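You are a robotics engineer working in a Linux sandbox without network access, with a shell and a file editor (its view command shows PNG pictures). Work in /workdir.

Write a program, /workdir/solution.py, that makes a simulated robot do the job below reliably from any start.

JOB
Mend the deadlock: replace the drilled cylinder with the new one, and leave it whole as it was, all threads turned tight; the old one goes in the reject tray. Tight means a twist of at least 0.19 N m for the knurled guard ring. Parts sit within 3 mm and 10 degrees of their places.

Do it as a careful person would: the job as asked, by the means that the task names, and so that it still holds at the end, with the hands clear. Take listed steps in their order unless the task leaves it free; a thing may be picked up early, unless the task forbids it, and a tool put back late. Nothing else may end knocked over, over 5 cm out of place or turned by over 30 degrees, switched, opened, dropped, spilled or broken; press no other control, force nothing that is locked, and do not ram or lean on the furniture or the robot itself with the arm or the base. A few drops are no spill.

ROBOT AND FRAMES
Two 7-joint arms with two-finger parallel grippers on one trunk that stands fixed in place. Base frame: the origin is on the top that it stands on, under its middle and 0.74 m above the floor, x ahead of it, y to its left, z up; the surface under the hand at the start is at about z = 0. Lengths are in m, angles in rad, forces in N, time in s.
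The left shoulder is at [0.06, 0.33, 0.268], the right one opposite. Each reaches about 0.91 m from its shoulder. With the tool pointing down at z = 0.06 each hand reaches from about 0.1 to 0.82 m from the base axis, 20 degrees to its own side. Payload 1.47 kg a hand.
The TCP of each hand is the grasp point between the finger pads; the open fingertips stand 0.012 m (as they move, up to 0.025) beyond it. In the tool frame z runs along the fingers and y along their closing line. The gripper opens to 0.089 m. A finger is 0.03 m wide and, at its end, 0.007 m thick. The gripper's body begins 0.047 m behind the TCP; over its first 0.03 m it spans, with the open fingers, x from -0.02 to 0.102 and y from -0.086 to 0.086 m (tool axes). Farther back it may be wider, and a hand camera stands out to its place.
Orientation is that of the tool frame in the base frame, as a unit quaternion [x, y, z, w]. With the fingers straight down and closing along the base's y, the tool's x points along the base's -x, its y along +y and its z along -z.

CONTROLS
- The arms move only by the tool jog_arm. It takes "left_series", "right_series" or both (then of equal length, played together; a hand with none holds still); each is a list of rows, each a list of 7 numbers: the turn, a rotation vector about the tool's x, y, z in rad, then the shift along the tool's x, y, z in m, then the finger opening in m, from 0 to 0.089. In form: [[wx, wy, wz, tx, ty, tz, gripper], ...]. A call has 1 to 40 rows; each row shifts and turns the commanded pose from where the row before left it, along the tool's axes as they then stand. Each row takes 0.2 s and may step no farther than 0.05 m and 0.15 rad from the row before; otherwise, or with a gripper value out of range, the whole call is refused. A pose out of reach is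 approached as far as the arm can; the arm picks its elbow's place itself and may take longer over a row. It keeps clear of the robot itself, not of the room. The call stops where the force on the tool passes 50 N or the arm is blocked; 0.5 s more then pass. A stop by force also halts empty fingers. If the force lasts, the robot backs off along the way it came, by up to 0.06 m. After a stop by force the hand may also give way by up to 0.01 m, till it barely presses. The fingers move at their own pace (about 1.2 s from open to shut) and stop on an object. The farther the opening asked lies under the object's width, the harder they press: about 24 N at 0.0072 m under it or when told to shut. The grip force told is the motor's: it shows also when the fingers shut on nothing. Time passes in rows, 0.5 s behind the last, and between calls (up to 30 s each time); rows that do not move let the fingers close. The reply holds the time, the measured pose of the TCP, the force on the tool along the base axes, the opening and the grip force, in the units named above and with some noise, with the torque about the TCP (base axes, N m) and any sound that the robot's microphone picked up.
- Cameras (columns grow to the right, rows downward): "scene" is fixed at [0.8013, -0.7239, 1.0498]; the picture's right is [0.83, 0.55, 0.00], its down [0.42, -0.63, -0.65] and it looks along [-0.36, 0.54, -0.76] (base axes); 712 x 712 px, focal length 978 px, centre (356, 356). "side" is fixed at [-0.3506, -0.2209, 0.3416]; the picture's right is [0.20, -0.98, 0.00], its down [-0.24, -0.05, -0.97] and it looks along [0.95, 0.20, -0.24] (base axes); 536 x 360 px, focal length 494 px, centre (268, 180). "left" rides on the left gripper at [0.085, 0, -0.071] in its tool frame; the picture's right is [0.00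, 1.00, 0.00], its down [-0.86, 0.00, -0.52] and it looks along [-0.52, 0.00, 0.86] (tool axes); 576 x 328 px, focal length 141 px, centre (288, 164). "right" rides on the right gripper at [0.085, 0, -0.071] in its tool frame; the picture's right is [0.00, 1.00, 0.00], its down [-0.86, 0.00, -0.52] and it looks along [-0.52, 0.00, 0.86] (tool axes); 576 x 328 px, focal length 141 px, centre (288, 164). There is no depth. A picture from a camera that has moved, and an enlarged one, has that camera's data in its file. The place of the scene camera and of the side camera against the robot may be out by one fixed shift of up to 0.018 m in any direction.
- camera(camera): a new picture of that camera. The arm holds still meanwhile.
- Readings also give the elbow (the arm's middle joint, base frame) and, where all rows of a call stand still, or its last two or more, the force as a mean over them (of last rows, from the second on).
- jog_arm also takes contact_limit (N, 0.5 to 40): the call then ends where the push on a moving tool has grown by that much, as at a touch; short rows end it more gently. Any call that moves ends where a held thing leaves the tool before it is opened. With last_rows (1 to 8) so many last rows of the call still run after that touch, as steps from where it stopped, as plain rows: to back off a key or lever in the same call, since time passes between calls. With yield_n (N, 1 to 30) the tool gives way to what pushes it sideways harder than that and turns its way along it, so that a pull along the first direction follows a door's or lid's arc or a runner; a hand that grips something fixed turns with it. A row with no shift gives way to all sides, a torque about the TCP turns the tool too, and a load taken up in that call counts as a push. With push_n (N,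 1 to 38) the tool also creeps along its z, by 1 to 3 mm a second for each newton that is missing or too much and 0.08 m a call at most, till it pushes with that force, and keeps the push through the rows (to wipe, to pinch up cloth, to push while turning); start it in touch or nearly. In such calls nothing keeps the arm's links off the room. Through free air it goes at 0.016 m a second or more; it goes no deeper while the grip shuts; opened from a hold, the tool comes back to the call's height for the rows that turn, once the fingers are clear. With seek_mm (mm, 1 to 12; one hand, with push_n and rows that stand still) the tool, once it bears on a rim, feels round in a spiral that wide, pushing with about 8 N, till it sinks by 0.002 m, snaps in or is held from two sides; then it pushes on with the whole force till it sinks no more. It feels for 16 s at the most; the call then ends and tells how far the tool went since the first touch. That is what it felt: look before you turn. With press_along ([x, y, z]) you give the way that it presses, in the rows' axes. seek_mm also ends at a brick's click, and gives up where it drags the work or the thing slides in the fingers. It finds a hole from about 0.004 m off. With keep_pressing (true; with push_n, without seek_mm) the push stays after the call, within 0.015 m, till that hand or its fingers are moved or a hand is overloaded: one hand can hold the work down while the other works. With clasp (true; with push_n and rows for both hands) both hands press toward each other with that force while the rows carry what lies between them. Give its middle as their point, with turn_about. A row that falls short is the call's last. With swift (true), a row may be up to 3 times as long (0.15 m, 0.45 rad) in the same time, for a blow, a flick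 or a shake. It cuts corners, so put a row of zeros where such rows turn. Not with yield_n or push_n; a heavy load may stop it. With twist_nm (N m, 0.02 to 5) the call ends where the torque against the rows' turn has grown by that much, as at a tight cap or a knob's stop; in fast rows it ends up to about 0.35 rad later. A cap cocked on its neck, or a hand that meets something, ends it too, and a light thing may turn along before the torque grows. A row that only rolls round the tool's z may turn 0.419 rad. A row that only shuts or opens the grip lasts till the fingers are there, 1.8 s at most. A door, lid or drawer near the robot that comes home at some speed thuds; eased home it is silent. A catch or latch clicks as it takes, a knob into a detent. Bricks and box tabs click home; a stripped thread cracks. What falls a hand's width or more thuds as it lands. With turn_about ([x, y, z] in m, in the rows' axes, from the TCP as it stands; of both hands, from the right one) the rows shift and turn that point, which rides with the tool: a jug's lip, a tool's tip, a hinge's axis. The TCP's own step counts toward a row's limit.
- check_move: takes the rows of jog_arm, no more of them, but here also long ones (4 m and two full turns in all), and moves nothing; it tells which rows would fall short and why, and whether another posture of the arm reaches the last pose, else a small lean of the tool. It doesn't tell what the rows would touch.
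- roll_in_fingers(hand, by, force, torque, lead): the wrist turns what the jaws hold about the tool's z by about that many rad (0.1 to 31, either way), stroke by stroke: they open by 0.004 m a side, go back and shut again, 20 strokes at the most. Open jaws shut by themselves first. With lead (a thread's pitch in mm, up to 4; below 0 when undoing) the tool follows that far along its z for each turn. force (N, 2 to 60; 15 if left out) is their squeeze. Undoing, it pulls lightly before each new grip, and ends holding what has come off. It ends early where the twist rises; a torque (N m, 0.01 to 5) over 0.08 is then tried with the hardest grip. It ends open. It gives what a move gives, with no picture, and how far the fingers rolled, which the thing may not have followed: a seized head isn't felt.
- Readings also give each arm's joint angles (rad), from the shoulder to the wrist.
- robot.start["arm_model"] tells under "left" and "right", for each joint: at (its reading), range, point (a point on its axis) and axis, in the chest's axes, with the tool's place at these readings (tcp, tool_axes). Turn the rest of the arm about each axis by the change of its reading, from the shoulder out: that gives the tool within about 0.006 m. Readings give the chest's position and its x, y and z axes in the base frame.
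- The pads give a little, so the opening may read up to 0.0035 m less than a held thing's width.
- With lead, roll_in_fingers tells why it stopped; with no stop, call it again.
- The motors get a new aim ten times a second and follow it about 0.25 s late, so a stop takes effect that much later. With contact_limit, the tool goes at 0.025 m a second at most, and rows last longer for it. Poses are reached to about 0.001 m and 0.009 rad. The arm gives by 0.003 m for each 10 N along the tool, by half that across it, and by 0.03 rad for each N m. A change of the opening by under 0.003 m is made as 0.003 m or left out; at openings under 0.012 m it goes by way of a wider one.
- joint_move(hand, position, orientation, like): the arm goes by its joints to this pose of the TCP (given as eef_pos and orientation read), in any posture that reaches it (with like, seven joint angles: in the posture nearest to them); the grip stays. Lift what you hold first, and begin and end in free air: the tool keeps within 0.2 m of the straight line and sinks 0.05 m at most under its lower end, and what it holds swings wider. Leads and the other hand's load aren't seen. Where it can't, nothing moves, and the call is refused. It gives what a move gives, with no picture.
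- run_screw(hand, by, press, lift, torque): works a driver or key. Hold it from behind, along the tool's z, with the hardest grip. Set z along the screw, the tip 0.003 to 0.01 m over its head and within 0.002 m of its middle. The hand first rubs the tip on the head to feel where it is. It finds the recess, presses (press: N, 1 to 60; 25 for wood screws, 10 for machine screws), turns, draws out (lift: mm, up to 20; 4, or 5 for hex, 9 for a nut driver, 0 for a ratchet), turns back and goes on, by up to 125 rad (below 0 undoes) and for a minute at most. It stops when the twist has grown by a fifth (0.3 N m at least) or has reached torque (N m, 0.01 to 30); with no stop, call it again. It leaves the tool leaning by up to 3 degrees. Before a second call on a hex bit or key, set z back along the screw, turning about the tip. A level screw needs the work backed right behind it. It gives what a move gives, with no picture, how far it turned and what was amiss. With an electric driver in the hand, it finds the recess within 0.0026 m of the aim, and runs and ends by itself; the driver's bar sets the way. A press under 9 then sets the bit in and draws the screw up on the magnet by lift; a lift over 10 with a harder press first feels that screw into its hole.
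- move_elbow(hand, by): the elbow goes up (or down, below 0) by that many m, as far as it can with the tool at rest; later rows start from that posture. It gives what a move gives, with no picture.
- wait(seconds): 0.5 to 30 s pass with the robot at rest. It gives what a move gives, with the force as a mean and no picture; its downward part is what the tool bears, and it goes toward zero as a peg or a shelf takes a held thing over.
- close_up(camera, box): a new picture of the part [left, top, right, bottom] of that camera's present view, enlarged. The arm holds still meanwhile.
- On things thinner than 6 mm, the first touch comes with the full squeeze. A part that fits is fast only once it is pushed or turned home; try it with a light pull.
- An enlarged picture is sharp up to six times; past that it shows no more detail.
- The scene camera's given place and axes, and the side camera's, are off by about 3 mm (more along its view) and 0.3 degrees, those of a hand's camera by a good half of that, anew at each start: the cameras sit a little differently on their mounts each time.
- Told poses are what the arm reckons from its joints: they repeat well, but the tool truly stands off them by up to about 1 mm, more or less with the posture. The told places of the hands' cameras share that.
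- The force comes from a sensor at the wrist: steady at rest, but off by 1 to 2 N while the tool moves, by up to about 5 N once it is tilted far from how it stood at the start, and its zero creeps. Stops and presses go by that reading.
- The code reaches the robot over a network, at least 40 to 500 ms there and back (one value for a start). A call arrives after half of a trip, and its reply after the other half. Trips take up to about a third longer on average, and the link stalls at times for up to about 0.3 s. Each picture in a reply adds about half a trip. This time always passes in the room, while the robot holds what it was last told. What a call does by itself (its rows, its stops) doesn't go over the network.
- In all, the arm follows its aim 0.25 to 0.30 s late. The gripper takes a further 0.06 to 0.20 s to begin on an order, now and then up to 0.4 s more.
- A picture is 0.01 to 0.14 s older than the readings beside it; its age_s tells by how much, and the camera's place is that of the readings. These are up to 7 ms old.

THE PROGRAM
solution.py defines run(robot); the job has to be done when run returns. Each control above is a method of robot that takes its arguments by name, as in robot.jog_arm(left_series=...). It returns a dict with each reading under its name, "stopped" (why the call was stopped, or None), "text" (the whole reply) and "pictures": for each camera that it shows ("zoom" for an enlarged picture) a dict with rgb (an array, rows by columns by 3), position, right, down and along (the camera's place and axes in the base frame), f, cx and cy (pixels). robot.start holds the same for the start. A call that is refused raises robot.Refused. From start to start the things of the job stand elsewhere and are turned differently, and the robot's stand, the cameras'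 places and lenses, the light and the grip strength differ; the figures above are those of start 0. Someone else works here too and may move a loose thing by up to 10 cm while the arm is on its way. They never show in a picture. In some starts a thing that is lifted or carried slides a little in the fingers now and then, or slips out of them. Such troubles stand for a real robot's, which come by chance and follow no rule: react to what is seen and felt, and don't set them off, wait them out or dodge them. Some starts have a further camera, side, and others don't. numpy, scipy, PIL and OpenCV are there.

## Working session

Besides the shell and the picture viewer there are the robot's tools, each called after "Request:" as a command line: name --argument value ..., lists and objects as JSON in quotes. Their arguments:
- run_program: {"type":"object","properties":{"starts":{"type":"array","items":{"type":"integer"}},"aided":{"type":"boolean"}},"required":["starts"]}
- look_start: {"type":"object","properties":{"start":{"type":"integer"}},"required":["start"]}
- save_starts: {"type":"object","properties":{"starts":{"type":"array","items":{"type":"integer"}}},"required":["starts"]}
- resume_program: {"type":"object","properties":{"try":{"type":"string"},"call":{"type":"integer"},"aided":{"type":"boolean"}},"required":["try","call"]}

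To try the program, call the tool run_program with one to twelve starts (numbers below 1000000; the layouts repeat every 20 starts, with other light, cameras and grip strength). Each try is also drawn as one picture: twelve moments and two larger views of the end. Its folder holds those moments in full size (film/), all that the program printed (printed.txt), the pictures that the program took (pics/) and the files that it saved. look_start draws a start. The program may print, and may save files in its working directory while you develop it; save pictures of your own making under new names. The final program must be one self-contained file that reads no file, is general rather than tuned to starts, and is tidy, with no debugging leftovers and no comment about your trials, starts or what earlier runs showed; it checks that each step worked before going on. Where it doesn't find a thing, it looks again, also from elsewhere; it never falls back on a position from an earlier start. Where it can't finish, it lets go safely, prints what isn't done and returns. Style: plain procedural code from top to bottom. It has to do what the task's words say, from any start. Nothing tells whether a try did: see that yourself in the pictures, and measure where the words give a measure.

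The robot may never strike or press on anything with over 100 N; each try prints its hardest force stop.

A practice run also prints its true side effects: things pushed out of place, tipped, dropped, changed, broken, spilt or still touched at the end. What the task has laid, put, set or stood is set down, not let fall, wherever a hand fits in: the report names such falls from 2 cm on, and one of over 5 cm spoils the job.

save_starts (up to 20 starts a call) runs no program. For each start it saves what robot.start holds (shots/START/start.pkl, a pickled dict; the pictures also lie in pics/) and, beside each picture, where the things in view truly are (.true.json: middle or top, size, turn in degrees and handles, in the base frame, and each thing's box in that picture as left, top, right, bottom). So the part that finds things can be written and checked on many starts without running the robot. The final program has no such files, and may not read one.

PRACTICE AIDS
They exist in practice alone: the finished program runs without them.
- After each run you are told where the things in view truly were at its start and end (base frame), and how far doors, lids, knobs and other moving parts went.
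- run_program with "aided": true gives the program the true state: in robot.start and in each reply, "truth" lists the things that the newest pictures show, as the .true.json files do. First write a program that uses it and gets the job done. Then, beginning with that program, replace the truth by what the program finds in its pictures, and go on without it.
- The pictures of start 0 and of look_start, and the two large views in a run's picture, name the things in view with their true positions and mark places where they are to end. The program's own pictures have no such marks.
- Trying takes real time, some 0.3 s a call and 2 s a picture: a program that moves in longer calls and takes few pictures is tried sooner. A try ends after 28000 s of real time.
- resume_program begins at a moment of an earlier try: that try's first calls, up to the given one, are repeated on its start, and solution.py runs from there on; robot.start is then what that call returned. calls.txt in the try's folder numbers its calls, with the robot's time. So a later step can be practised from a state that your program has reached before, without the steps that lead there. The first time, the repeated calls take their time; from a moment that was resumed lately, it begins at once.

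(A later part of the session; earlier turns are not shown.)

```bash
cd /workdir && ls -la . dev runs && cat dev/alib.py && cat dev/aided.py
```

```text
.:
total 36
drwxr-xr-x  7 agent agent 4096 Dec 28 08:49 .
drwxr-xr-x 22 root  root  4096 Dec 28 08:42 ..
drwxr-xr-x  2 agent agent 4096 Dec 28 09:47 dev
drwxr-xr-x  2 agent agent 4096 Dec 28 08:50 pics
drwxr-xr-x 13 agent agent 4096 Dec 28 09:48 runs
drwxr-xr-x 22 agent agent 4096 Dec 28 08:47 shots
-rw-r--r--  1 agent agent 7536 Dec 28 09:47 solution.py
drwxr-xr-x  3 agent agent 4096 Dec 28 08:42 start0

dev:
total 60
drwxr-xr-x 2 agent agent  4096 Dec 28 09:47 .
drwxr-xr-x 7 agent agent  4096 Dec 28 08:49 ..
-rw-r--r-- 1 agent agent 10036 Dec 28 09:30 aided.py
-rw-r--r-- 1 agent agent  5357 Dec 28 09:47 alib.py
-rw-r--r-- 1 agent agent  4036 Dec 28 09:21 base.py
-rw-r--r-- 1 agent agent  1606 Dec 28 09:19 kin.py
-rw-r--r-- 1 agent agent   625 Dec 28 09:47 logv.py
-rw-r--r-- 1 agent agent   682 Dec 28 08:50 mont.py
-rw-r--r-- 1 agent agent   573 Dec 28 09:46 pr.py
-rw-r--r-- 1 agent agent  1637 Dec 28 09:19 t1.py
-rw-r--r-- 1 agent agent   975 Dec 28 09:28 t2.py
-rw-r--r-- 1 agent agent  1581 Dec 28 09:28 vis.py

runs:
total 52
drwxr-xr-x 13 agent agent 4096 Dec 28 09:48 .
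drwxr-xr-x  7 agent agent 4096 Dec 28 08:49 ..
drwxr-xr-x  4 agent agent 4096 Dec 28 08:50 002_start3
drwxr-xr-x  4 agent agent 4096 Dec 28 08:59 003_start3
drwxr-xr-x  4 agent agent 4096 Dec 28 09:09 004_start3
drwxr-xr-x  4 agent agent 4096 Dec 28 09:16 005_start3
drwxr-xr-x  4 agent agent 4096 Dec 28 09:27 006_start12
drwxr-xr-x  4 agent agent 4096 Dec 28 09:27 006_start14
drwxr-xr-x  4 agent agent 4096 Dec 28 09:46 007_start12
drwxr-xr-x  4 agent agent 4096 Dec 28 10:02 008_start0
drwxr-xr-x  4 agent agent 4096 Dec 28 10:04 008_start14
drwxr-xr-x  4 agent agent 4096 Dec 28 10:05 008_start5
drwxr-xr-x  4 agent agent 4096 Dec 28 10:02 008_start8
import numpy as np, cv2, json
from types import SimpleNamespace
from scipy.spatial.transform import Rotation as Rot

S = SimpleNamespace()
SHOULDER={'left':np.array([0.06,0.33]),'right':np.array([0.06,-0.33])}
def wrap(a): return (a+np.pi)%(2*np.pi)-np.pi
def unit(a): return np.array([np.cos(a),np.sin(a)])
def at(p,z): return np.array([p[0],p[1],z])
def down(yaw): return Rot.from_euler('z', yaw).as_matrix() @ np.diag([-1.0, 1.0, -1.0])
def heading(p): return np.arctan2(*(np.asarray(p)[:2]-SHOULDER[S.hand])[::-1])
def reach(p): return np.hypot(*(np.asarray(p)[:2]-SHOULDER[S.hand]))
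def yaw_of(R): return np.arctan2(R[1,1],R[0,1])-np.pi/2
def reading(k): return S.last[S.hand+'_'+k]
def tool(): return np.array(reading('eef_pos')),Rot.from_quat(reading('orientation')).as_matrix()
def outward(p,rho,lean=0.0):
    a=heading(p)
    return Rot.from_rotvec(lean*np.array([-np.sin(a),np.cos(a),0])).as_matrix()@down(a+np.pi+rho)
def wrist():
    p,R=tool(); q7=reading('joint angles')[6]*(1 if S.hand=='left' else -1)
    return q7+wrap(yaw_of(R)-heading(p)-np.pi-q7)
def brief(tag,r=None):
    r=r or S.last; o='left' if S.hand=='right' else 'right'
    skip=(o,'chest',S.hand+'_elbow',S.hand+' joints',S.hand+'_orientation')
    print(tag,'>',' | '.join(l.replace(S.hand+'_','') for l in r['text'].split('\n') if not l.startswith(skip))[:420])
def play(poses,step=0.04,turn=0.14,**k):
    p0,R0=tool(); rows=[]
    for p,R in poses:
        rv=Rot.from_matrix(R0.T@R).as_rotvec()
        n=int(max(1,np.ceil(np.linalg.norm(p-p0)/step),np.ceil(np.linalg.norm(rv)/turn)))
        for i in range(n):
            rows.append([float(v) for v in(*(rv/n),*(R0.T@(p-p0)/n),S.gap)]); R0=R0@Rot.from_rotvec(rv/n).as_matrix()
        p0=p
    for i in range(0,len(rows),40):
        S.last=S.robot.jog_arm(**{S.hand+'_series':rows[i:i+40]},**k)
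        if S.last['stopped']: break
    e=tool()[0]-poses[-1][0]
    if S.last['stopped'] or np.linalg.norm(e)>0.0025 or k: brief('play %s err %s'%(np.round(poses[-1][0],4),np.round(e*1000,1)))
    return S.last['stopped']
def line(p,R=None,**k):
    return play([(np.array(p,float),S.R if R is None else R)],**k)
def travel(p1,rho1,lean=0.0):
    p0,R0=tool(); rho0=wrist(); p1=np.array(p1,float)
    a=heading(p0); lean0=-np.arcsin(R0[:2,2]@unit(a))
    n=int(max(1,np.ceil(np.linalg.norm(p1-p0)/0.025),np.ceil(abs(heading(p1)+rho1-a-rho0)/0.12),np.ceil(abs(lean-lean0)/0.1)))
    poses=[]
    for t in np.arange(1,n+1)/n:
        p=p0+(p1-p0)*t; r=max(reach(p),reach(p0)+(reach(p1)-reach(p0))*t if reach(p)<0.3 else 0)
        p[:2]=SHOULDER[S.hand]+r*unit(heading(p))
        poses.append((p,outward(p,rho0+(rho1-rho0)*t,lean0+(lean-lean0)*t)))
    S.R=poses[-1][1]
    return play(poses)
def fingers(g):
    S.gap=g
    S.last=S.robot.jog_arm(**{S.hand+'_series':[[0,0,0,0,0,0,g]]}); brief('grip %.3f'%g)
    return reading('grip_width')
def project(c,P):
    d=np.asarray(P,float)-c['position']; z=d@c['along']
    return np.stack([c['cx']+c['f']*(d@c['right'])/z,c['cy']+c['f']*(d@c['down'])/z],-1)
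def note(r):
    for t in r.get('truth',[]): S.truth[t['name']]=t
def thing(n):
    t=S.truth[n]; c=np.array(t.get('centre',t.get('top'))); y=np.radians(t['yaw'])
    if 'cylinder' in n and not t['tilt']: c[:2]-=0.0015*unit(y-np.pi/2)
    return c,y
def look(tag,P=None,size=0.035):
    r=S.robot.camera(camera=S.hand); note(r); c=r['pictures'][S.hand]
    p,R=tool()
    rec={'tag':tag,'hand':S.hand,'p':p,'R':R,'wide':c,'truth':r['truth'],'width':reading('grip_width')}
    if P is not None:
        u,v=project(c,P); half=max(27,size*c['f']/((P-c['position'])@c['along']))
        box=[int(max(0,u-half)),int(max(0,v-half)),int(min(576,u+half)),int(min(328,v+half))]
        rec['zoom']=S.robot.close_up(camera=S.hand,box=box)['pictures']['zoom']
    S.log.append(rec)
    print('look',tag,[(t['name'][:7],t['centre'],t['yaw'],t['tilt']) for t in r['truth'] if t['name'] not in('leaflet','door scrap') and 'box' not in t['name']])
    return c
def box_dist(P,c,y,half):
    d=P-np.asarray(c)[:2]; q=np.abs(np.stack([d@unit(y),d@unit(y+np.pi/2)],-1))-half
    return np.linalg.norm(np.maximum(q,0),axis=-1)
def spot(others):
    g=np.stack(np.meshgrid(np.arange(0.05,0.62,0.01),np.arange(-0.62,0.62,0.01)),-1).reshape(-1,2)
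    L,y=S.lock,S.yaw
    ok=box_dist(g,L+0.005*unit(y)+0.01*unit(y+np.pi/2),y,[0.095,0.075])>0.075
    ok&=box_dist(g,*thing('door scrap'),[0.065,0.055])>0.075
    ok&=box_dist(g,*thing('leaflet'),[0.21,0.097])>0.09
    ok&=np.linalg.norm(g,axis=1)>0.18
    for b in SHOULDER.values(): ok&=np.linalg.norm(g-b,axis=1)>0.245
    ok&=np.linalg.norm(g-SHOULDER[S.hand],axis=1)<0.6
    for o in others: ok&=np.linalg.norm(g-o[:2],axis=1)>0.1
    g=g[ok]; return g[np.argmin(np.linalg.norm(g-L,axis=1))]
def put(p,z,width):
    line(at(p,z+0.012))
    line(at(p,z-0.008),step=0.002,contact_limit=3)
    fingers(width+0.02)
    line(at(p,z+0.035))
G,C,O,N='knurled guard ring','hardened steel collar','drilled cylinder','new cylinder'

import time
class Timed:
    def __init__(s,r): s.r=r; s.T={}; s.start=r.start; s.t=0
    def __getattr__(s,n):
        f=getattr(s.r,n)
        def g(**k):
            t=time.time(); r=f(**k); e=s.T.setdefault(n,[0,0,0]); e[0]+=1; e[1]+=time.time()-t
            if 'time_s' in r: e[2]+=r['time_s']-s.t; s.t=r['time_s']
            return r
        return g
import numpy as np, cv2, json
from types import SimpleNamespace
from scipy.spatial.transform import Rotation as Rot

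S = SimpleNamespace()
SHOULDER={'left':np.array([0.06,0.33]),'right':np.array([0.06,-0.33])}
def wrap(a): return (a+np.pi)%(2*np.pi)-np.pi
def unit(a): return np.array([np.cos(a),np.sin(a)])
def at(p,z): return np.array([p[0],p[1],z])
def down(yaw): return Rot.from_euler('z', yaw).as_matrix() @ np.diag([-1.0, 1.0, -1.0])
def heading(p): return np.arctan2(*(np.asarray(p)[:2]-SHOULDER[S.hand])[::-1])
def reach(p): return np.hypot(*(np.asarray(p)[:2]-SHOULDER[S.hand]))
def yaw_of(R): return np.arctan2(R[1,1],R[0,1])-np.pi/2
def reading(k): return S.last[S.hand+'_'+k]
def tool(): return np.array(reading('eef_pos')),Rot.from_quat(reading('orientation')).as_matrix()
def outward(p,rho,lean=0.0):
    a=heading(p)
    return Rot.from_rotvec(lean*np.array([-np.sin(a),np.cos(a),0])).as_matrix()@down(a+np.pi+rho)
def wrist():
    p,R=tool(); q7=reading('joint angles')[6]*(1 if S.hand=='left' else -1)
    return q7+wrap(yaw_of(R)-heading(p)-np.pi-q7)
def brief(tag,r=None):
    r=r or S.last; o='left' if S.hand=='right' else 'right'
    skip=(o,'chest',S.hand+'_elbow',S.hand+' joints',S.hand+'_orientation')
    print(tag,'>',' | '.join(l.replace(S.hand+'_','') for l in r['text'].split('\n') if not l.startswith(skip))[:420])
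def play(poses,step=0.04,turn=0.14,**k):
    p0,R0=tool(); rows=[]
    for p,R in poses:
        rv=Rot.from_matrix(R0.T@R).as_rotvec()
        n=int(max(1,np.ceil(np.linalg.norm(p-p0)/step),np.ceil(np.linalg.norm(rv)/turn)))
        for i in range(n):
            rows.append([float(v) for v in(*(rv/n),*(R0.T@(p-p0)/n),S.gap)]); R0=R0@Rot.from_rotvec(rv/n).as_matrix()
        p0=p
    for i in range(0,len(rows),40):
        S.last=S.robot.jog_arm(**{S.hand+'_series':rows[i:i+40]},**k)
        if S.last['stopped']: break
    e=tool()[0]-poses[-1][0]
    if S.last['stopped'] or np.linalg.norm(e)>0.0025 or k: brief('play %s err %s'%(np.round(poses[-1][0],4),np.round(e*1000,1)))
    return S.last['stopped']
def line(p,R=None,**k):
    return play([(np.array(p,float),S.R if R is None else R)],**k)
def travel(p1,rho1,lean=0.0):
    p0,R0=tool(); rho0=wrist(); p1=np.array(p1,float)
    a=heading(p0); lean0=-np.arcsin(R0[:2,2]@unit(a))
    n=int(max(1,np.ceil(np.linalg.norm(p1-p0)/0.025),np.ceil(abs(heading(p1)+rho1-a-rho0)/0.12),np.ceil(abs(lean-lean0)/0.1)))
    poses=[]
    for t in np.arange(1,n+1)/n:
        p=p0+(p1-p0)*t; r=max(reach(p),reach(p0)+(reach(p1)-reach(p0))*t if reach(p)<0.3 else 0)
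        p[:2]=SHOULDER[S.hand]+r*unit(heading(p))
        poses.append((p,outward(p,rho0+(rho1-rho0)*t,lean0+(lean-lean0)*t)))
    S.R=poses[-1][1]
    return play(poses)
def fingers(g):
    S.gap=g
    S.last=S.robot.jog_arm(**{S.hand+'_series':[[0,0,0,0,0,0,g]]}); brief('grip %.3f'%g)
    return reading('grip_width')
def project(c,P):
    d=np.asarray(P,float)-c['position']; z=d@c['along']
    return np.stack([c['cx']+c['f']*(d@c['right'])/z,c['cy']+c['f']*(d@c['down'])/z],-1)
def note(r):
    for t in r.get('truth',[]): S.truth[t['name']]=t
def thing(n):
    t=S.truth[n]; c=np.array(t.get('centre',t.get('top'))); y=np.radians(t['yaw'])
    if 'cylinder' in n and not t['tilt']: c[:2]-=0.0015*unit(y-np.pi/2)
    return c,y
def look(tag,P=None,size=0.035):
    r=S.robot.camera(camera=S.hand); note(r); c=r['pictures'][S.hand]
    p,R=tool()
    rec={'tag':tag,'hand':S.hand,'p':p,'R':R,'wide':c,'truth':r['truth'],'width':reading('grip_width')}
    if P is not None:
        u,v=project(c,P); half=max(27,size*c['f']/((P-c['position'])@c['along']))
        box=[int(max(0,u-half)),int(max(0,v-half)),int(min(576,u+half)),int(min(328,v+half))]
        rec['zoom']=S.robot.close_up(camera=S.hand,box=box)['pictures']['zoom']
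    S.log.append(rec)
    print('look',tag,[(t['name'][:7],t['centre'],t['yaw'],t['tilt']) for t in r['truth'] if t['name'] not in('leaflet','door scrap') and 'box' not in t['name']])
    return c
def box_dist(P,c,y,half):
    d=P-np.asarray(c)[:2]; q=np.abs(np.stack([d@unit(y),d@unit(y+np.pi/2)],-1))-half
    return np.linalg.norm(np.maximum(q,0),axis=-1)
def spot(others):
    g=np.stack(np.meshgrid(np.arange(0.05,0.62,0.01),np.arange(-0.62,0.62,0.01)),-1).reshape(-1,2)
    L,y=S.lock,S.yaw
    ok=box_dist(g,L+0.005*unit(y)+0.01*unit(y+np.pi/2),y,[0.095,0.075])>0.075
    ok&=box_dist(g,*thing('door scrap'),[0.065,0.055])>0.075
    ok&=box_dist(g,*thing('leaflet'),[0.21,0.097])>0.09
    ok&=np.linalg.norm(g,axis=1)>0.18
    for b in SHOULDER.values(): ok&=np.linalg.norm(g-b,axis=1)>0.245
    ok&=np.linalg.norm(g-SHOULDER[S.hand],axis=1)<0.6
    for o in others: ok&=np.linalg.norm(g-o[:2],axis=1)>0.1
    g=g[ok]; return g[np.argmin(np.linalg.norm(g-L,axis=1))]
def put(p,z,width):
    line(at(p,z+0.012))
    line(at(p,z-0.008),step=0.002,contact_limit=3)
    fingers(width+0.02)
    line(at(p,z+0.035))
G,C,O,N='knurled guard ring','hardened steel collar','drilled cylinder','new cylinder'
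def run(robot):
    S.robot=robot;S.last=robot.start;S.truth={};S.log=[];S.gap=0.089
    try: job(robot)
    finally:
        import pickle; pickle.dump(S.log,open('log.pkl','wb'))
def job(robot):
    note(robot.start)
    for c in('side','left','right'): note(robot.camera(camera=c))
    L,y=thing(G); M=np.array([unit(y),unit(y+np.pi/2)])
    L=M.T@(np.round(M@L[:2]/0.05)*0.05); S.lock,S.yaw=L,y
    near=min(SHOULDER,key=lambda h:np.hypot(*(L-SHOULDER[h])))
    S.hand='left' if near=='right' else 'right'; s=1 if S.hand=='left' else -1
    p,R=tool(); line(at(p,0.40),R)
    travel([0.06+0.35*np.cos(1.2),s*(0.33+0.35*np.sin(1.2)),0.40],np.sign(wrist())*2.0)
    S.hand=near
    p,R=tool(); line(at(p,max(p[2],0.33)),R)
    travel(at(L,0.30),np.sign(wrist())*1.57); look('survey')
    S.log.append({'tag':'scene','wide':robot.camera(camera='scene')['pictures']['scene']})
    k=np.sign(wrist())
    for rho in(2.1*k,0,-2.1*k):
        travel(at(L,0.105),rho); look('ring',at(L,0.07))
    travel(at(L,0.105),-2.0)
    S.gap=0.075; line(at(L,0.069),step=0.01,contact_limit=6)
    for i in range(3):
        S.last=robot.roll_in_fingers(hand=S.hand,by=-31,force=30,torque=1.0,lead=-1.5); brief('undo')
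        if reading('gripper_force')>5: break
    S.gap=0.04; p,S.R=tool(); S.R=down(yaw_of(S.R))
    line(at(L,0.11),step=0.01); look('ring held',at(L,0.11),0.045)
    A=spot([thing(N)[0]]); B=spot([thing(N)[0],A]); print('spots',A,B)
    travel(at(A,0.11),1.5); look('ring held',at(A,0.11),0.045)
    put(A,0.025,0.057); look('ring table',thing(G)[0]+[0,0,0.01],0.045)
    line(at(A,0.11))
    travel(at(L,0.11),1.5); look('collar on',at(L,0.065))
    S.gap=0.058; line(at(L,0.079),step=0.01,contact_limit=6); fingers(0.025)
    look('collar held on',at(L,0.065))
    line(at(L,0.105),step=0.005); look('collar held',at(L,0.085))
    travel(at(B,0.105),1.5); look('collar held',at(B,0.085))
    put(B,0.026,0.04); look('collar table',thing(C)[0],0.04)
    line(at(B,0.11))
    travel(at(L,0.11),1.5); look('old on',at(L,0.065))
    S.gap=0.05; line(at(L,0.080),step=0.01,contact_limit=6); fingers(0.015)
    look('old held on',at(L,0.065))
    line(at(L,0.118),step=0.005); look('old held',at(L,0.085))
    T=thing('door scrap')[0]; lean=float(np.clip((0.225-reach(T))/0.22,0,0.4))
    travel(at(T,0.118),0.0,lean); look('tray')
    put(T-0.05*S.R[:,2]*[1,1,0],0.054,0.029); look('old tray')
    line(tool()[0]+[0,0,0.03])
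    travel(at(L,0.12),1.5); travel(at(L,0.09),1.5); look('bore',at(L,0.053))
    line(at(L,0.12))
    for k in range(3):
        P,yn=thing(N)
        turn=wrap(y-heading(L)-(yn-heading(P)))
        rho=-turn/2
        travel(at(P,0.12),rho); line(at(P,0.075)); look('new table',thing(N)[0]+[0,0,0.01])
        if np.linalg.norm(thing(N)[0]-P)<0.003: break
        line(at(P,0.12))
    S.gap=0.05; line(at(P,0.050),step=0.01,contact_limit=6); fingers(0.015)
    look('new held table',at(P,0.03))
    line(at(P,0.118)); look('new held',at(P,0.09))
    travel(at(L,0.118),rho+turn); look('new held over',at(L,0.08),0.04)
    c,yn=thing(N); p,R=tool()
    S.R=down(yaw_of(R)+wrap(y-yn)); Q=p[:2]+L-c[:2]; dz=p[2]-c[2]
    line(at(Q,dz+0.077)); look('new held near',at(L,0.072),0.04)
    line(at(Q,dz+0.045),step=0.002,contact_limit=8); look('new in',at(L,0.06))
    if tool()[0][2]>dz+0.053:
        S.last=robot.jog_arm(**{S.hand+'_series':[[0,0,0,0,0,0,S.gap]]*10},push_n=10,seek_mm=3); brief('seek'); look('new in',at(L,0.06))
    fingers(0.05); line(at(L,0.11)); look('new on',at(L,0.065))
    for k in range(3):
        P=thing(C)[0]; travel(at(P,0.11),1.5); line(at(P,0.06)); look('collar table',thing(C)[0],0.04)
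        if np.linalg.norm(thing(C)[0]-P)<0.003: break
        line(at(P,0.11))
    S.gap=0.06; line(at(P,0.026),step=0.01,contact_limit=6); fingers(0.025)
    line(at(P,0.105)); look('collar held',at(P,0.085))
    travel(at(L,0.105),1.5); look('collar held over',at(L,0.078),0.04)
    c,_=thing(C); p,R=tool(); Q=p[:2]+L-c[:2]; dz=p[2]-c[2]
    line(at(Q,dz+0.056),step=0.002,contact_limit=4); look('collar in',at(L,0.06))
    fingers(0.058); line(at(L,0.11)); look('collar on new',at(L,0.065))
    for k in range(3):
        P=thing(G)[0]; travel(at(P,0.11),1.5); line(at(P,0.07)); look('ring table',thing(G)[0]+[0,0,0.01],0.045)
        if np.linalg.norm(thing(G)[0]-P)<0.003: break
        line(at(P,0.11))
    S.gap=0.078; line(at(P,0.026),step=0.01,contact_limit=6); fingers(0.04)
    line(at(P,0.11)); look('ring held',at(P,0.11),0.045)
    travel(at(L,0.11),2.0); look('ring held over',at(L,0.09),0.05)
    c,_=thing(G); p,R=tool(); Q=p[:2]+L-c[:2]; dz=p[2]-c[2]
    line(at(Q,dz+0.058),step=0.002,contact_limit=4); look('ring in',at(L,0.07),0.045)
    for i in range(3):
        S.last=robot.roll_in_fingers(hand=S.hand,by=31,force=20,torque=0.3,lead=1.5); brief('do up'); look('ring on',at(L,0.07),0.045)
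        if S.last['fingers rolled']<30: break
    S.gap=0.08; p,R=tool(); S.R=down(yaw_of(R)); line(at(L,0.11)); look('ring end',at(L,0.07))
    travel(at(L,0.2),1.5); look('end')
```

```bash
cd /workdir && cat dev/vis.py dev/kin.py dev/mont.py dev/logv.py dev/pr.py
```

```text
import numpy as np, cv2, json, pickle, glob
def load(path):
    path=path.replace('.png','')
    c=json.load(open(path+'.json'))
    for k in('position','right','down','along'): c[k]=np.array(c[k])
    c['rgb']=cv2.imread(path+'.png')[:,:,::-1].copy()
    return c
def project(c,P):
    d=np.asarray(P,float)-c['position']; z=d@c['along']
    return np.stack([c['cx']+c['f']*(d@c['right'])/z,c['cy']+c['f']*(d@c['down'])/z],-1)
def rect(c,o,ex,ey,half,res):
    t=np.arange(-half,half+1e-9,res)
    P=np.array(o)+t[None,:,None]*np.array(ex)+t[::-1,None,None]*np.array(ey)
    uv=project(c,P).astype(np.float32)-0.5
    return cv2.remap(c['rgb'],uv[...,0],uv[...,1],cv2.INTER_LINEAR)
def gridded(im,half,res,step):
    im=im.copy();n=im.shape[0]
    for k in range(-int(half/step),int(half/step)+1):
        x=int(round((k*step+half)/res))
        col=(0,255,255) if k==0 else (0,255,0)
        im[::4,min(x,n-1)]=col; im[min(x,n-1),::4]=col
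    return im
def save(name,ims,cols=None):
    if not isinstance(ims,list): ims=[ims]
    cols=cols or len(ims)
    h=max(i.shape[0] for i in ims);w=max(i.shape[1] for i in ims)
    W=np.zeros((h*((len(ims)+cols-1)//cols),w*cols,3),np.uint8)
    for k,i in enumerate(ims):
        if i.ndim==2: i=np.dstack([i]*3)
        W[(k//cols)*h:(k//cols)*h+i.shape[0],(k%cols)*w:(k%cols)*w+i.shape[1]]=i
    cv2.imwrite('/workdir/pics/'+name+'.png',W[:,:,::-1])
def truth(s):
    d={}
    for c in('scene','left','right','side'):
        for t in json.load(open(f'/workdir/shots/{s}/pics/000_{c}.true.json'))['things']: d[t['name']]=t
    return d
import numpy as np, pickle
from scipy.spatial.transform import Rotation as Rot
from scipy.optimize import least_squares
st=pickle.load(open('/workdir/shots/0/start.pkl','rb'))
def down(yaw): return Rot.from_euler('z', yaw).as_matrix() @ np.diag([-1.0, 1.0, -1.0])
def fk(m,q,chest=np.array([0,0,0.268])):
    R=np.eye(3);t=np.zeros(3);pts=[];ax=[]
    for i in range(7):
        a=np.array(m['axis'][i]);a/=np.linalg.norm(a);p=np.array(m['point'][i])
        pts.append(R@p+t+chest);ax.append(R@a)
        Ri=Rot.from_rotvec(a*(q[i]-m['at'][i])).as_matrix()
        t=t+R@(p-Ri@p);R=R@Ri
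    return R@np.array(m['tcp'])+t+chest,R@np.array(m['tool_axes']).T,np.array(pts),np.array(ax)
if __name__=='__main__':
    np.set_printoptions(precision=4,suppress=True)
    for h in('left','right'):
        m=st['arm_model'][h]
        p,R,pts,ax=fk(m,np.zeros(7)); print(h,p,'\n',R,'\n',pts,'\n',ax)
    m=st['arm_model']['right']
    print(fk(m,[1.986, -1.412, -1.363, 2.63, -1.314, 1.531, -2.44])[:2])
    for h,sy in(('right',-0.33),('left',0.33)):
      m=st['arm_model'][h]; lo,hi=np.array(m['range']).T
      for z in (0.025,0.055,0.08,0.12,0.2):
        for r in (0.1,0.12,0.14,0.16,0.18,0.2,0.22,0.25):
            best=None
            def f(x):
                q=np.array([0,x[0],0,x[1],0,x[2],0]);p,R,_,_=fk(m,q)
                return [p[0]-0.06-r,p[2]-z,R[0,2]]
            s=least_squares(f,[-0.4,2.9,0.6]); print(h,z,r,s.x,round(s.cost,8))
      break
    for s in range(20):
        d=pickle.load(open(f'/workdir/shots/{s}/start.pkl','rb')); print(s,d['left_joint angles'],d['right_joint angles'])
import sys
from PIL import Image, ImageDraw
def mont(files,out,cols=2,scale=1.0,label=True):
    ims=[Image.open(f).convert('RGB') for f in files]
    w=int(max(i.width for i in ims)*scale);h=int(max(i.height for i in ims)*scale)
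    rows=(len(ims)+cols-1)//cols
    W=Image.new('RGB',(w*cols,h*rows))
    for k,i in enumerate(ims):
        i=i.resize((int(i.width*scale),int(i.height*scale)),Image.LANCZOS)
        if label: ImageDraw.Draw(i).text((3,3),'/'.join(files[k].split('/')[-3:]).replace('/pics',''),fill=(0,255,0))
        W.paste(i,((k%cols)*w,(k//cols)*h))
    W.save(out)
if __name__=='__main__':
    mont(sys.argv[4:],sys.argv[1],int(sys.argv[2]),float(sys.argv[3]))
import sys; sys.path.insert(0,'/workdir/dev')
from vis import *
def sheet(run,key='zoom',scale=0.55,cols=5,name='m',sel=None):
    log=pickle.load(open(f'/workdir/runs/{run}/log.pkl','rb'));ims=[]
    for i,r in enumerate(log):
        if key in r and (sel is None or sel(r['tag'])):
            im=cv2.resize(r[key]['rgb'],None,fx=scale*576/r[key]['rgb'].shape[1],fy=scale*576/r[key]['rgb'].shape[1],interpolation=cv2.INTER_AREA)[:int(328*scale)].copy()
            cv2.putText(im,f"{i} {r['tag']}",(3,12),0,0.45,(0,255,0),1);ims.append(im)
    save(name,ims,cols)
if __name__=='__main__': sheet(sys.argv[1],*sys.argv[2:3])
import sys,re
for l in open(sys.argv[1]+'/printed.txt'):
    l=l.rstrip()
    l=re.sub(r"\('reject ', [^)]*\)","",l)
    l=re.sub(r"; the commanded pose.*","",l)
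    l=re.sub(r"\| joint angles: \[[^]]*\]","",l) if len(sys.argv)<3 else l
    l=l.replace("the force on the tool changed by as much as was asked","contact").replace('gripper_force','gf').replace('grip_width','w').replace('wrist_torque','T').replace('ft_force','F').replace('eef_pos','p').replace('time_s','t')
    l=re.sub(r"\| mean force: \[[^]]*\]","",l).replace(', ',' ').replace("'","")
    print(l[:330])
```

```bash
cd /workdir && python dev/pr.py runs/008_start8 x | head -12; echo; python dev/pr.py runs/008_start0 x | head -12; echo; python dev/pr.py runs/008_start5 x | head -12; ls runs/008_start5 runs/008_start5/film; head -12 runs/008_start5/calls.txt | cut -c1-250
```

```text
play [0.1868 0.6562 0.4   ] err [ 309.4 -387.    -1. ] > t: 5.8 | p: [0.4962 0.2692 0.399] | F: [0.3 0.3 1.4] | T: [-0.06 0.05 0.0] | w: 0.0887 | gf: 0.1 | joint angles: [0.213 -0.115 -0.026 1.682 -0.084 1.562 -2.18] | stops so far: 1 the hardest at 54 N | stopped in row 19 (left hand): the force on the tool passed its limit at 
look survey [(new cyl [0.432 -0.526 0.02] -61.0 0) (knurled [0.354 -0.283 0.059] -45.0 0) (drilled [0.352 -0.284 0.05] -45.0 0) ]
look ring [(new cyl [0.432 -0.526 0.02] -61.0 0) (knurled [0.354 -0.283 0.059] -45.0 0) (drilled [0.352 -0.284 0.05] -45.0 0) ]
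look ring [(new cyl [0.432 -0.526 0.02] -61.0 0) (knurled [0.354 -0.283 0.059] -45.0 0) (drilled [0.352 -0.284 0.05] -45.0 0) ]
look ring [(new cyl [0.432 -0.526 0.02] -61.0 0) (knurled [0.354 -0.283 0.059] -45.0 0) (drilled [0.352 -0.284 0.05] -45.0 0) ]
grip 0.040 > t: 32.1 | p: [0.3539 -0.2824 0.0695] | F: [1.9 -2.0 0.3]  | T: [-0.01 -0.02 0.0] | w: 0.0552 | gf: 27.2 | joint angles: [-0.581 -0.368 0.831 2.827 0.473 0.621 1.957] | stops so far: 1 the hardest at 54 N
break > t: 33.7 | p: [0.3537 -0.2833 0.0696] | F: [3.0 -2.6 0.3] | T: [0.03 0.04 -0.04] | w: 0.0549 | gf: 28.6 | joint angles: [-0.578 -0.367 0.82 2.827 0.469 0.625 1.925] | stops so far: 1 the hardest at 54 N
break > t: 35.2 | p: [0.3537 -0.2833 0.0696] | F: [3.3 -1.7 0.2] | T: [-0.01 0.08 -0.36] | w: 0.0549 | gf: 27.8 | joint angles: [-0.574 -0.363 0.819 2.826 0.456 0.627 1.901] | stops so far: 1 the hardest at 54 N
break > t: 36.8 | p: [0.3536 -0.2834 0.0696] | F: [4.3 -6.3 0.1] | T: [0.02 0.06 -0.33] | w: 0.0549 | gf: 27.9 | joint angles: [-0.56 -0.363 0.803 2.829 0.461 0.62 1.859] | stops so far: 1 the hardest at 54 N
break > t: 38.4 | p: [0.3536 -0.2834 0.0696] | F: [4.3 -6.1 0.3] | T: [0.02 0.1 -0.36] | w: 0.0549 | gf: 28.0 | joint angles: [-0.553 -0.361 0.796 2.831 0.454 0.618 1.824] | stops so far: 1 the hardest at 54 N
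break > t: 40.0 | p: [0.3536 -0.2834 0.0696] | F: [4.2 -6.0 0.4] | T: [0.0 0.08 -0.33] | w: 0.0549 | gf: 28.0 | joint angles: [-0.546 -0.36 0.787 2.831 0.449 0.616 1.784] | stops so far: 1 the hardest at 54 N
break > t: 41.6 | p: [0.3536 -0.2832 0.0696] | F: [4.6 -9.7 0.3] | T: [-0.14 -0.16 -0.29] | w: 0.0549 | gf: 27.8 | joint angles: [-0.543 -0.356 0.787 2.829 0.431 0.616 1.761] | stops so far: 1 the hardest at 54 N

play [0.1868 0.6562 0.4   ] err [ 184.2 -380.6   -0.7] > t: 4.6 | p: [0.371 0.2756 0.3993] | F: [-0.1 0.2 -0.2] | T: [-0.03 -0.01 0.01] | w: 0.0889 | gf: 0.0 | joint angles: [0.225 -0.517 -0.038 2.028 -0.012 1.625 -2.424] | the left forearm leant on something up to 20 N | stops so far: 1 | stopped in row 9 (left hand): the arm w
look survey [(new cyl [0.477 -0.18 0.02] -101.0 0) (knurled [0.45 -0.05 0.059] 0.0 0) (drilled [0.45 -0.052 0.05] 0.0 0) ]
look ring [(new cyl [0.477 -0.18 0.02] -101.0 0) (knurled [0.45 -0.05 0.059] 0.0 0) (drilled [0.45 -0.052 0.05] 0.0 0) ]
look ring [(new cyl [0.477 -0.18 0.02] -101.0 0) (knurled [0.45 -0.05 0.059] 0.0 0) (drilled [0.45 -0.052 0.05] 0.0 0) ]
look ring [(new cyl [0.477 -0.18 0.02] -101.0 0) (knurled [0.45 -0.05 0.059] 0.0 0) (drilled [0.45 -0.052 0.05] 0.0 0) ]
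grip 0.040 > t: 22.8 | p: [0.4502 -0.05 0.0689] | F: [1.2 -0.6 0.0]  | T: [0.03 -0.06 -0.01] | w: 0.0563 | gf: 24.2 | joint angles: [1.805 0.819 -1.299 2.121 0.97 1.019 1.641] | stops so far: 1
break > t: 24.4 | p: [0.4502 -0.05 0.0689] | F: [2.1 -1.6 0.1] | T: [-0.02 -0.02 -0.34] | w: 0.0563 | gf: 24.1 | joint angles: [1.801 0.812 -1.295 2.121 0.965 1.014 1.613] | stops so far: 1
break > t: 25.9 | p: [0.4501 -0.05 0.0689] | F: [6.0 0.0 -0.3] | T: [0.01 0.15 -0.32] | w: 0.0563 | gf: 23.9 | joint angles: [1.805 0.82 -1.3 2.121 0.972 1.019 1.573] | stops so far: 1
break > t: 27.5 | p: [0.4501 -0.05 0.0689] | F: [4.7 -0.4 0.1] | T: [0.01 0.03 -0.34] | w: 0.0563 | gf: 23.4 | joint angles: [1.803 0.813 -1.295 2.121 0.965 1.014 1.536] | stops so far: 1
break > t: 29.1 | p: [0.4501 -0.05 0.0689] | F: [4.8 -0.6 0.0] | T: [-0.01 0.05 -0.3] | w: 0.0563 | gf: 23.9 | joint angles: [1.799 0.805 -1.29 2.122 0.956 1.007 1.494] | stops so far: 1
break > t: 30.7 | p: [0.4501 -0.05 0.0689] | F: [4.6 -0.4 0.1] | T: [-0.04 0.08 -0.27] | w: 0.0563 | gf: 23.6 | joint angles: [1.798 0.798 -1.285 2.122 0.951 1.002 1.461] | stops so far: 1
break > t: 32.3 | p: [0.4501 -0.0501 0.0689] | F: [4.5 -0.1 0.3] | T: [-0.02 0.06 -0.25] | w: 0.0563 | gf: 24.0 | joint angles: [1.792 0.787 -1.279 2.126 0.946 0.995 1.419] | stops so far: 1

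play [0.1868 0.6562 0.4   ] err [ 291.1 -439.    -1.4] > t: 5.7 | p: [0.4779 0.2172 0.3986] | F: [-0.2 -0.4 0.5] | T: [-0.02 -0.03 0.01] | w: 0.0887 | gf: 0.0 | joint angles: [0.522 -0.131 -0.178 1.695 -0.129 1.58 -2.046] | stops so far: 1 the hardest at 67 N | stopped in row 20 (left hand): the force on the tool passed its limi
look survey [(new cyl [0.37 -0.402 0.02] 172.0 0) (knurled [0.283 -0.283 0.059] -45.0 0) (drilled [0.282 -0.284 0.05] -45.0 0) ]
look ring [(new cyl [0.37 -0.402 0.02] 172.0 0) (knurled [0.283 -0.283 0.059] -45.0 0) (drilled [0.282 -0.284 0.05] -45.0 0) ]
look ring [(new cyl [0.37 -0.402 0.02] 172.0 0) (knurled [0.283 -0.283 0.059] -45.0 0) (drilled [0.282 -0.284 0.05] -45.0 0) ]
look ring [(new cyl [0.37 -0.402 0.02] 172.0 0) (knurled [0.283 -0.283 0.059] -45.0 0) (drilled [0.282 -0.284 0.05] -45.0 0) ]
grip 0.040 > t: 33.5 | p: [0.2823 -0.2835 0.0691] | F: [1.1 0.0 -0.3]  | T: [-0.03 0.1 -0.01] | w: 0.0547 | gf: 28.2 | joint angles: [-0.321 -0.689 0.709 3.042 0.646 0.77 1.859] | stops so far: 1 the hardest at 67 N
break > t: 35.2 | p: [0.2823 -0.2833 0.0691] | F: [-1.9 -0.4 -0.3] | T: [-0.06 0.19 -0.3] | w: 0.0547 | gf: 27.8 | joint angles: [-0.318 -0.686 0.71 3.04 0.635 0.768 1.841] | stops so far: 1 the hardest at 67 N
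break > t: 36.8 | p: [0.2823 -0.2832 0.069] | F: [-1.1 -4.8 -0.1] | T: [-0.05 0.48 -0.31] | w: 0.0547 | gf: 27.7 | joint angles: [-0.309 -0.684 0.702 3.042 0.63 0.763 1.806] | stops so far: 1 the hardest at 67 N
break > t: 38.4 | p: [0.2825 -0.2833 0.0689] | F: [-2.9 -5.7 0.8] | T: [-0.14 0.29 -0.21] | w: 0.0547 | gf: 27.9 | joint angles: [-0.3 -0.681 0.693 3.044 0.623 0.757 1.77] | stops so far: 1 the hardest at 67 N
break > t: 40.3 | p: [0.2826 -0.2831 0.0687] | F: [-6.7 -5.4 4.5] | T: [-0.15 0.24 -0.32] | w: 0.0547 | gf: 27.6 | joint angles: [-0.297 -0.675 0.688 3.042 0.613 0.754 1.738] | stops so far: 1 the hardest at 67 N
break > t: 41.9 | p: [0.2827 -0.283 0.0686] | F: [-6.9 -5.5 3.0] | T: [-0.22 -0.04 -0.25] | w: 0.0547 | gf: 28.2 | joint angles: [-0.291 -0.67 0.679 3.042 0.604 0.752 1.702] | stops so far: 1 the hardest at 67 N
break > t: 43.6 | p: [0.2826 -0.2829 0.0686] | F: [-5.4 -5.4 0.7] | T: [-0.08 0.14 -0.25] | w: 0.0547 | gf: 27.5 | joint angles: [-0.279 -0.67 0.667 3.047 0.6 0.745 1.662] | stops so far: 1 the hardest at 67 N
runs/008_start5:
calls.txt
film
film.png
log.pkl
pics
printed.txt
solution.py

runs/008_start5/film:
00_0s.png
01_13s.png
02_37s.png
03_51s.png
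04_69s.png
05_98s.png
06_116s.png
07_147s.png
08_165s.png
09_185s.png
10_223s.png
11_246s.png
1 1.1 s jog_arm
2 5.7 s jog_arm
3 6.5 s jog_arm
4 10.5 s jog_arm
5 10.6 s camera
6 12.8 s jog_arm
7 13.0 s camera
8 13.2 s close_up
9 17.4 s jog_arm
10 17.5 s camera
11 17.7 s close_up
12 22.0 s jog_armTraceback (most recent call last):
  File "/workdir/dev/pr.py", line 9, in <module>
    print(l[:330])
    ~~~~~^^^^^^^^^
BrokenPipeError: [Errno 32] Broken pipe
```

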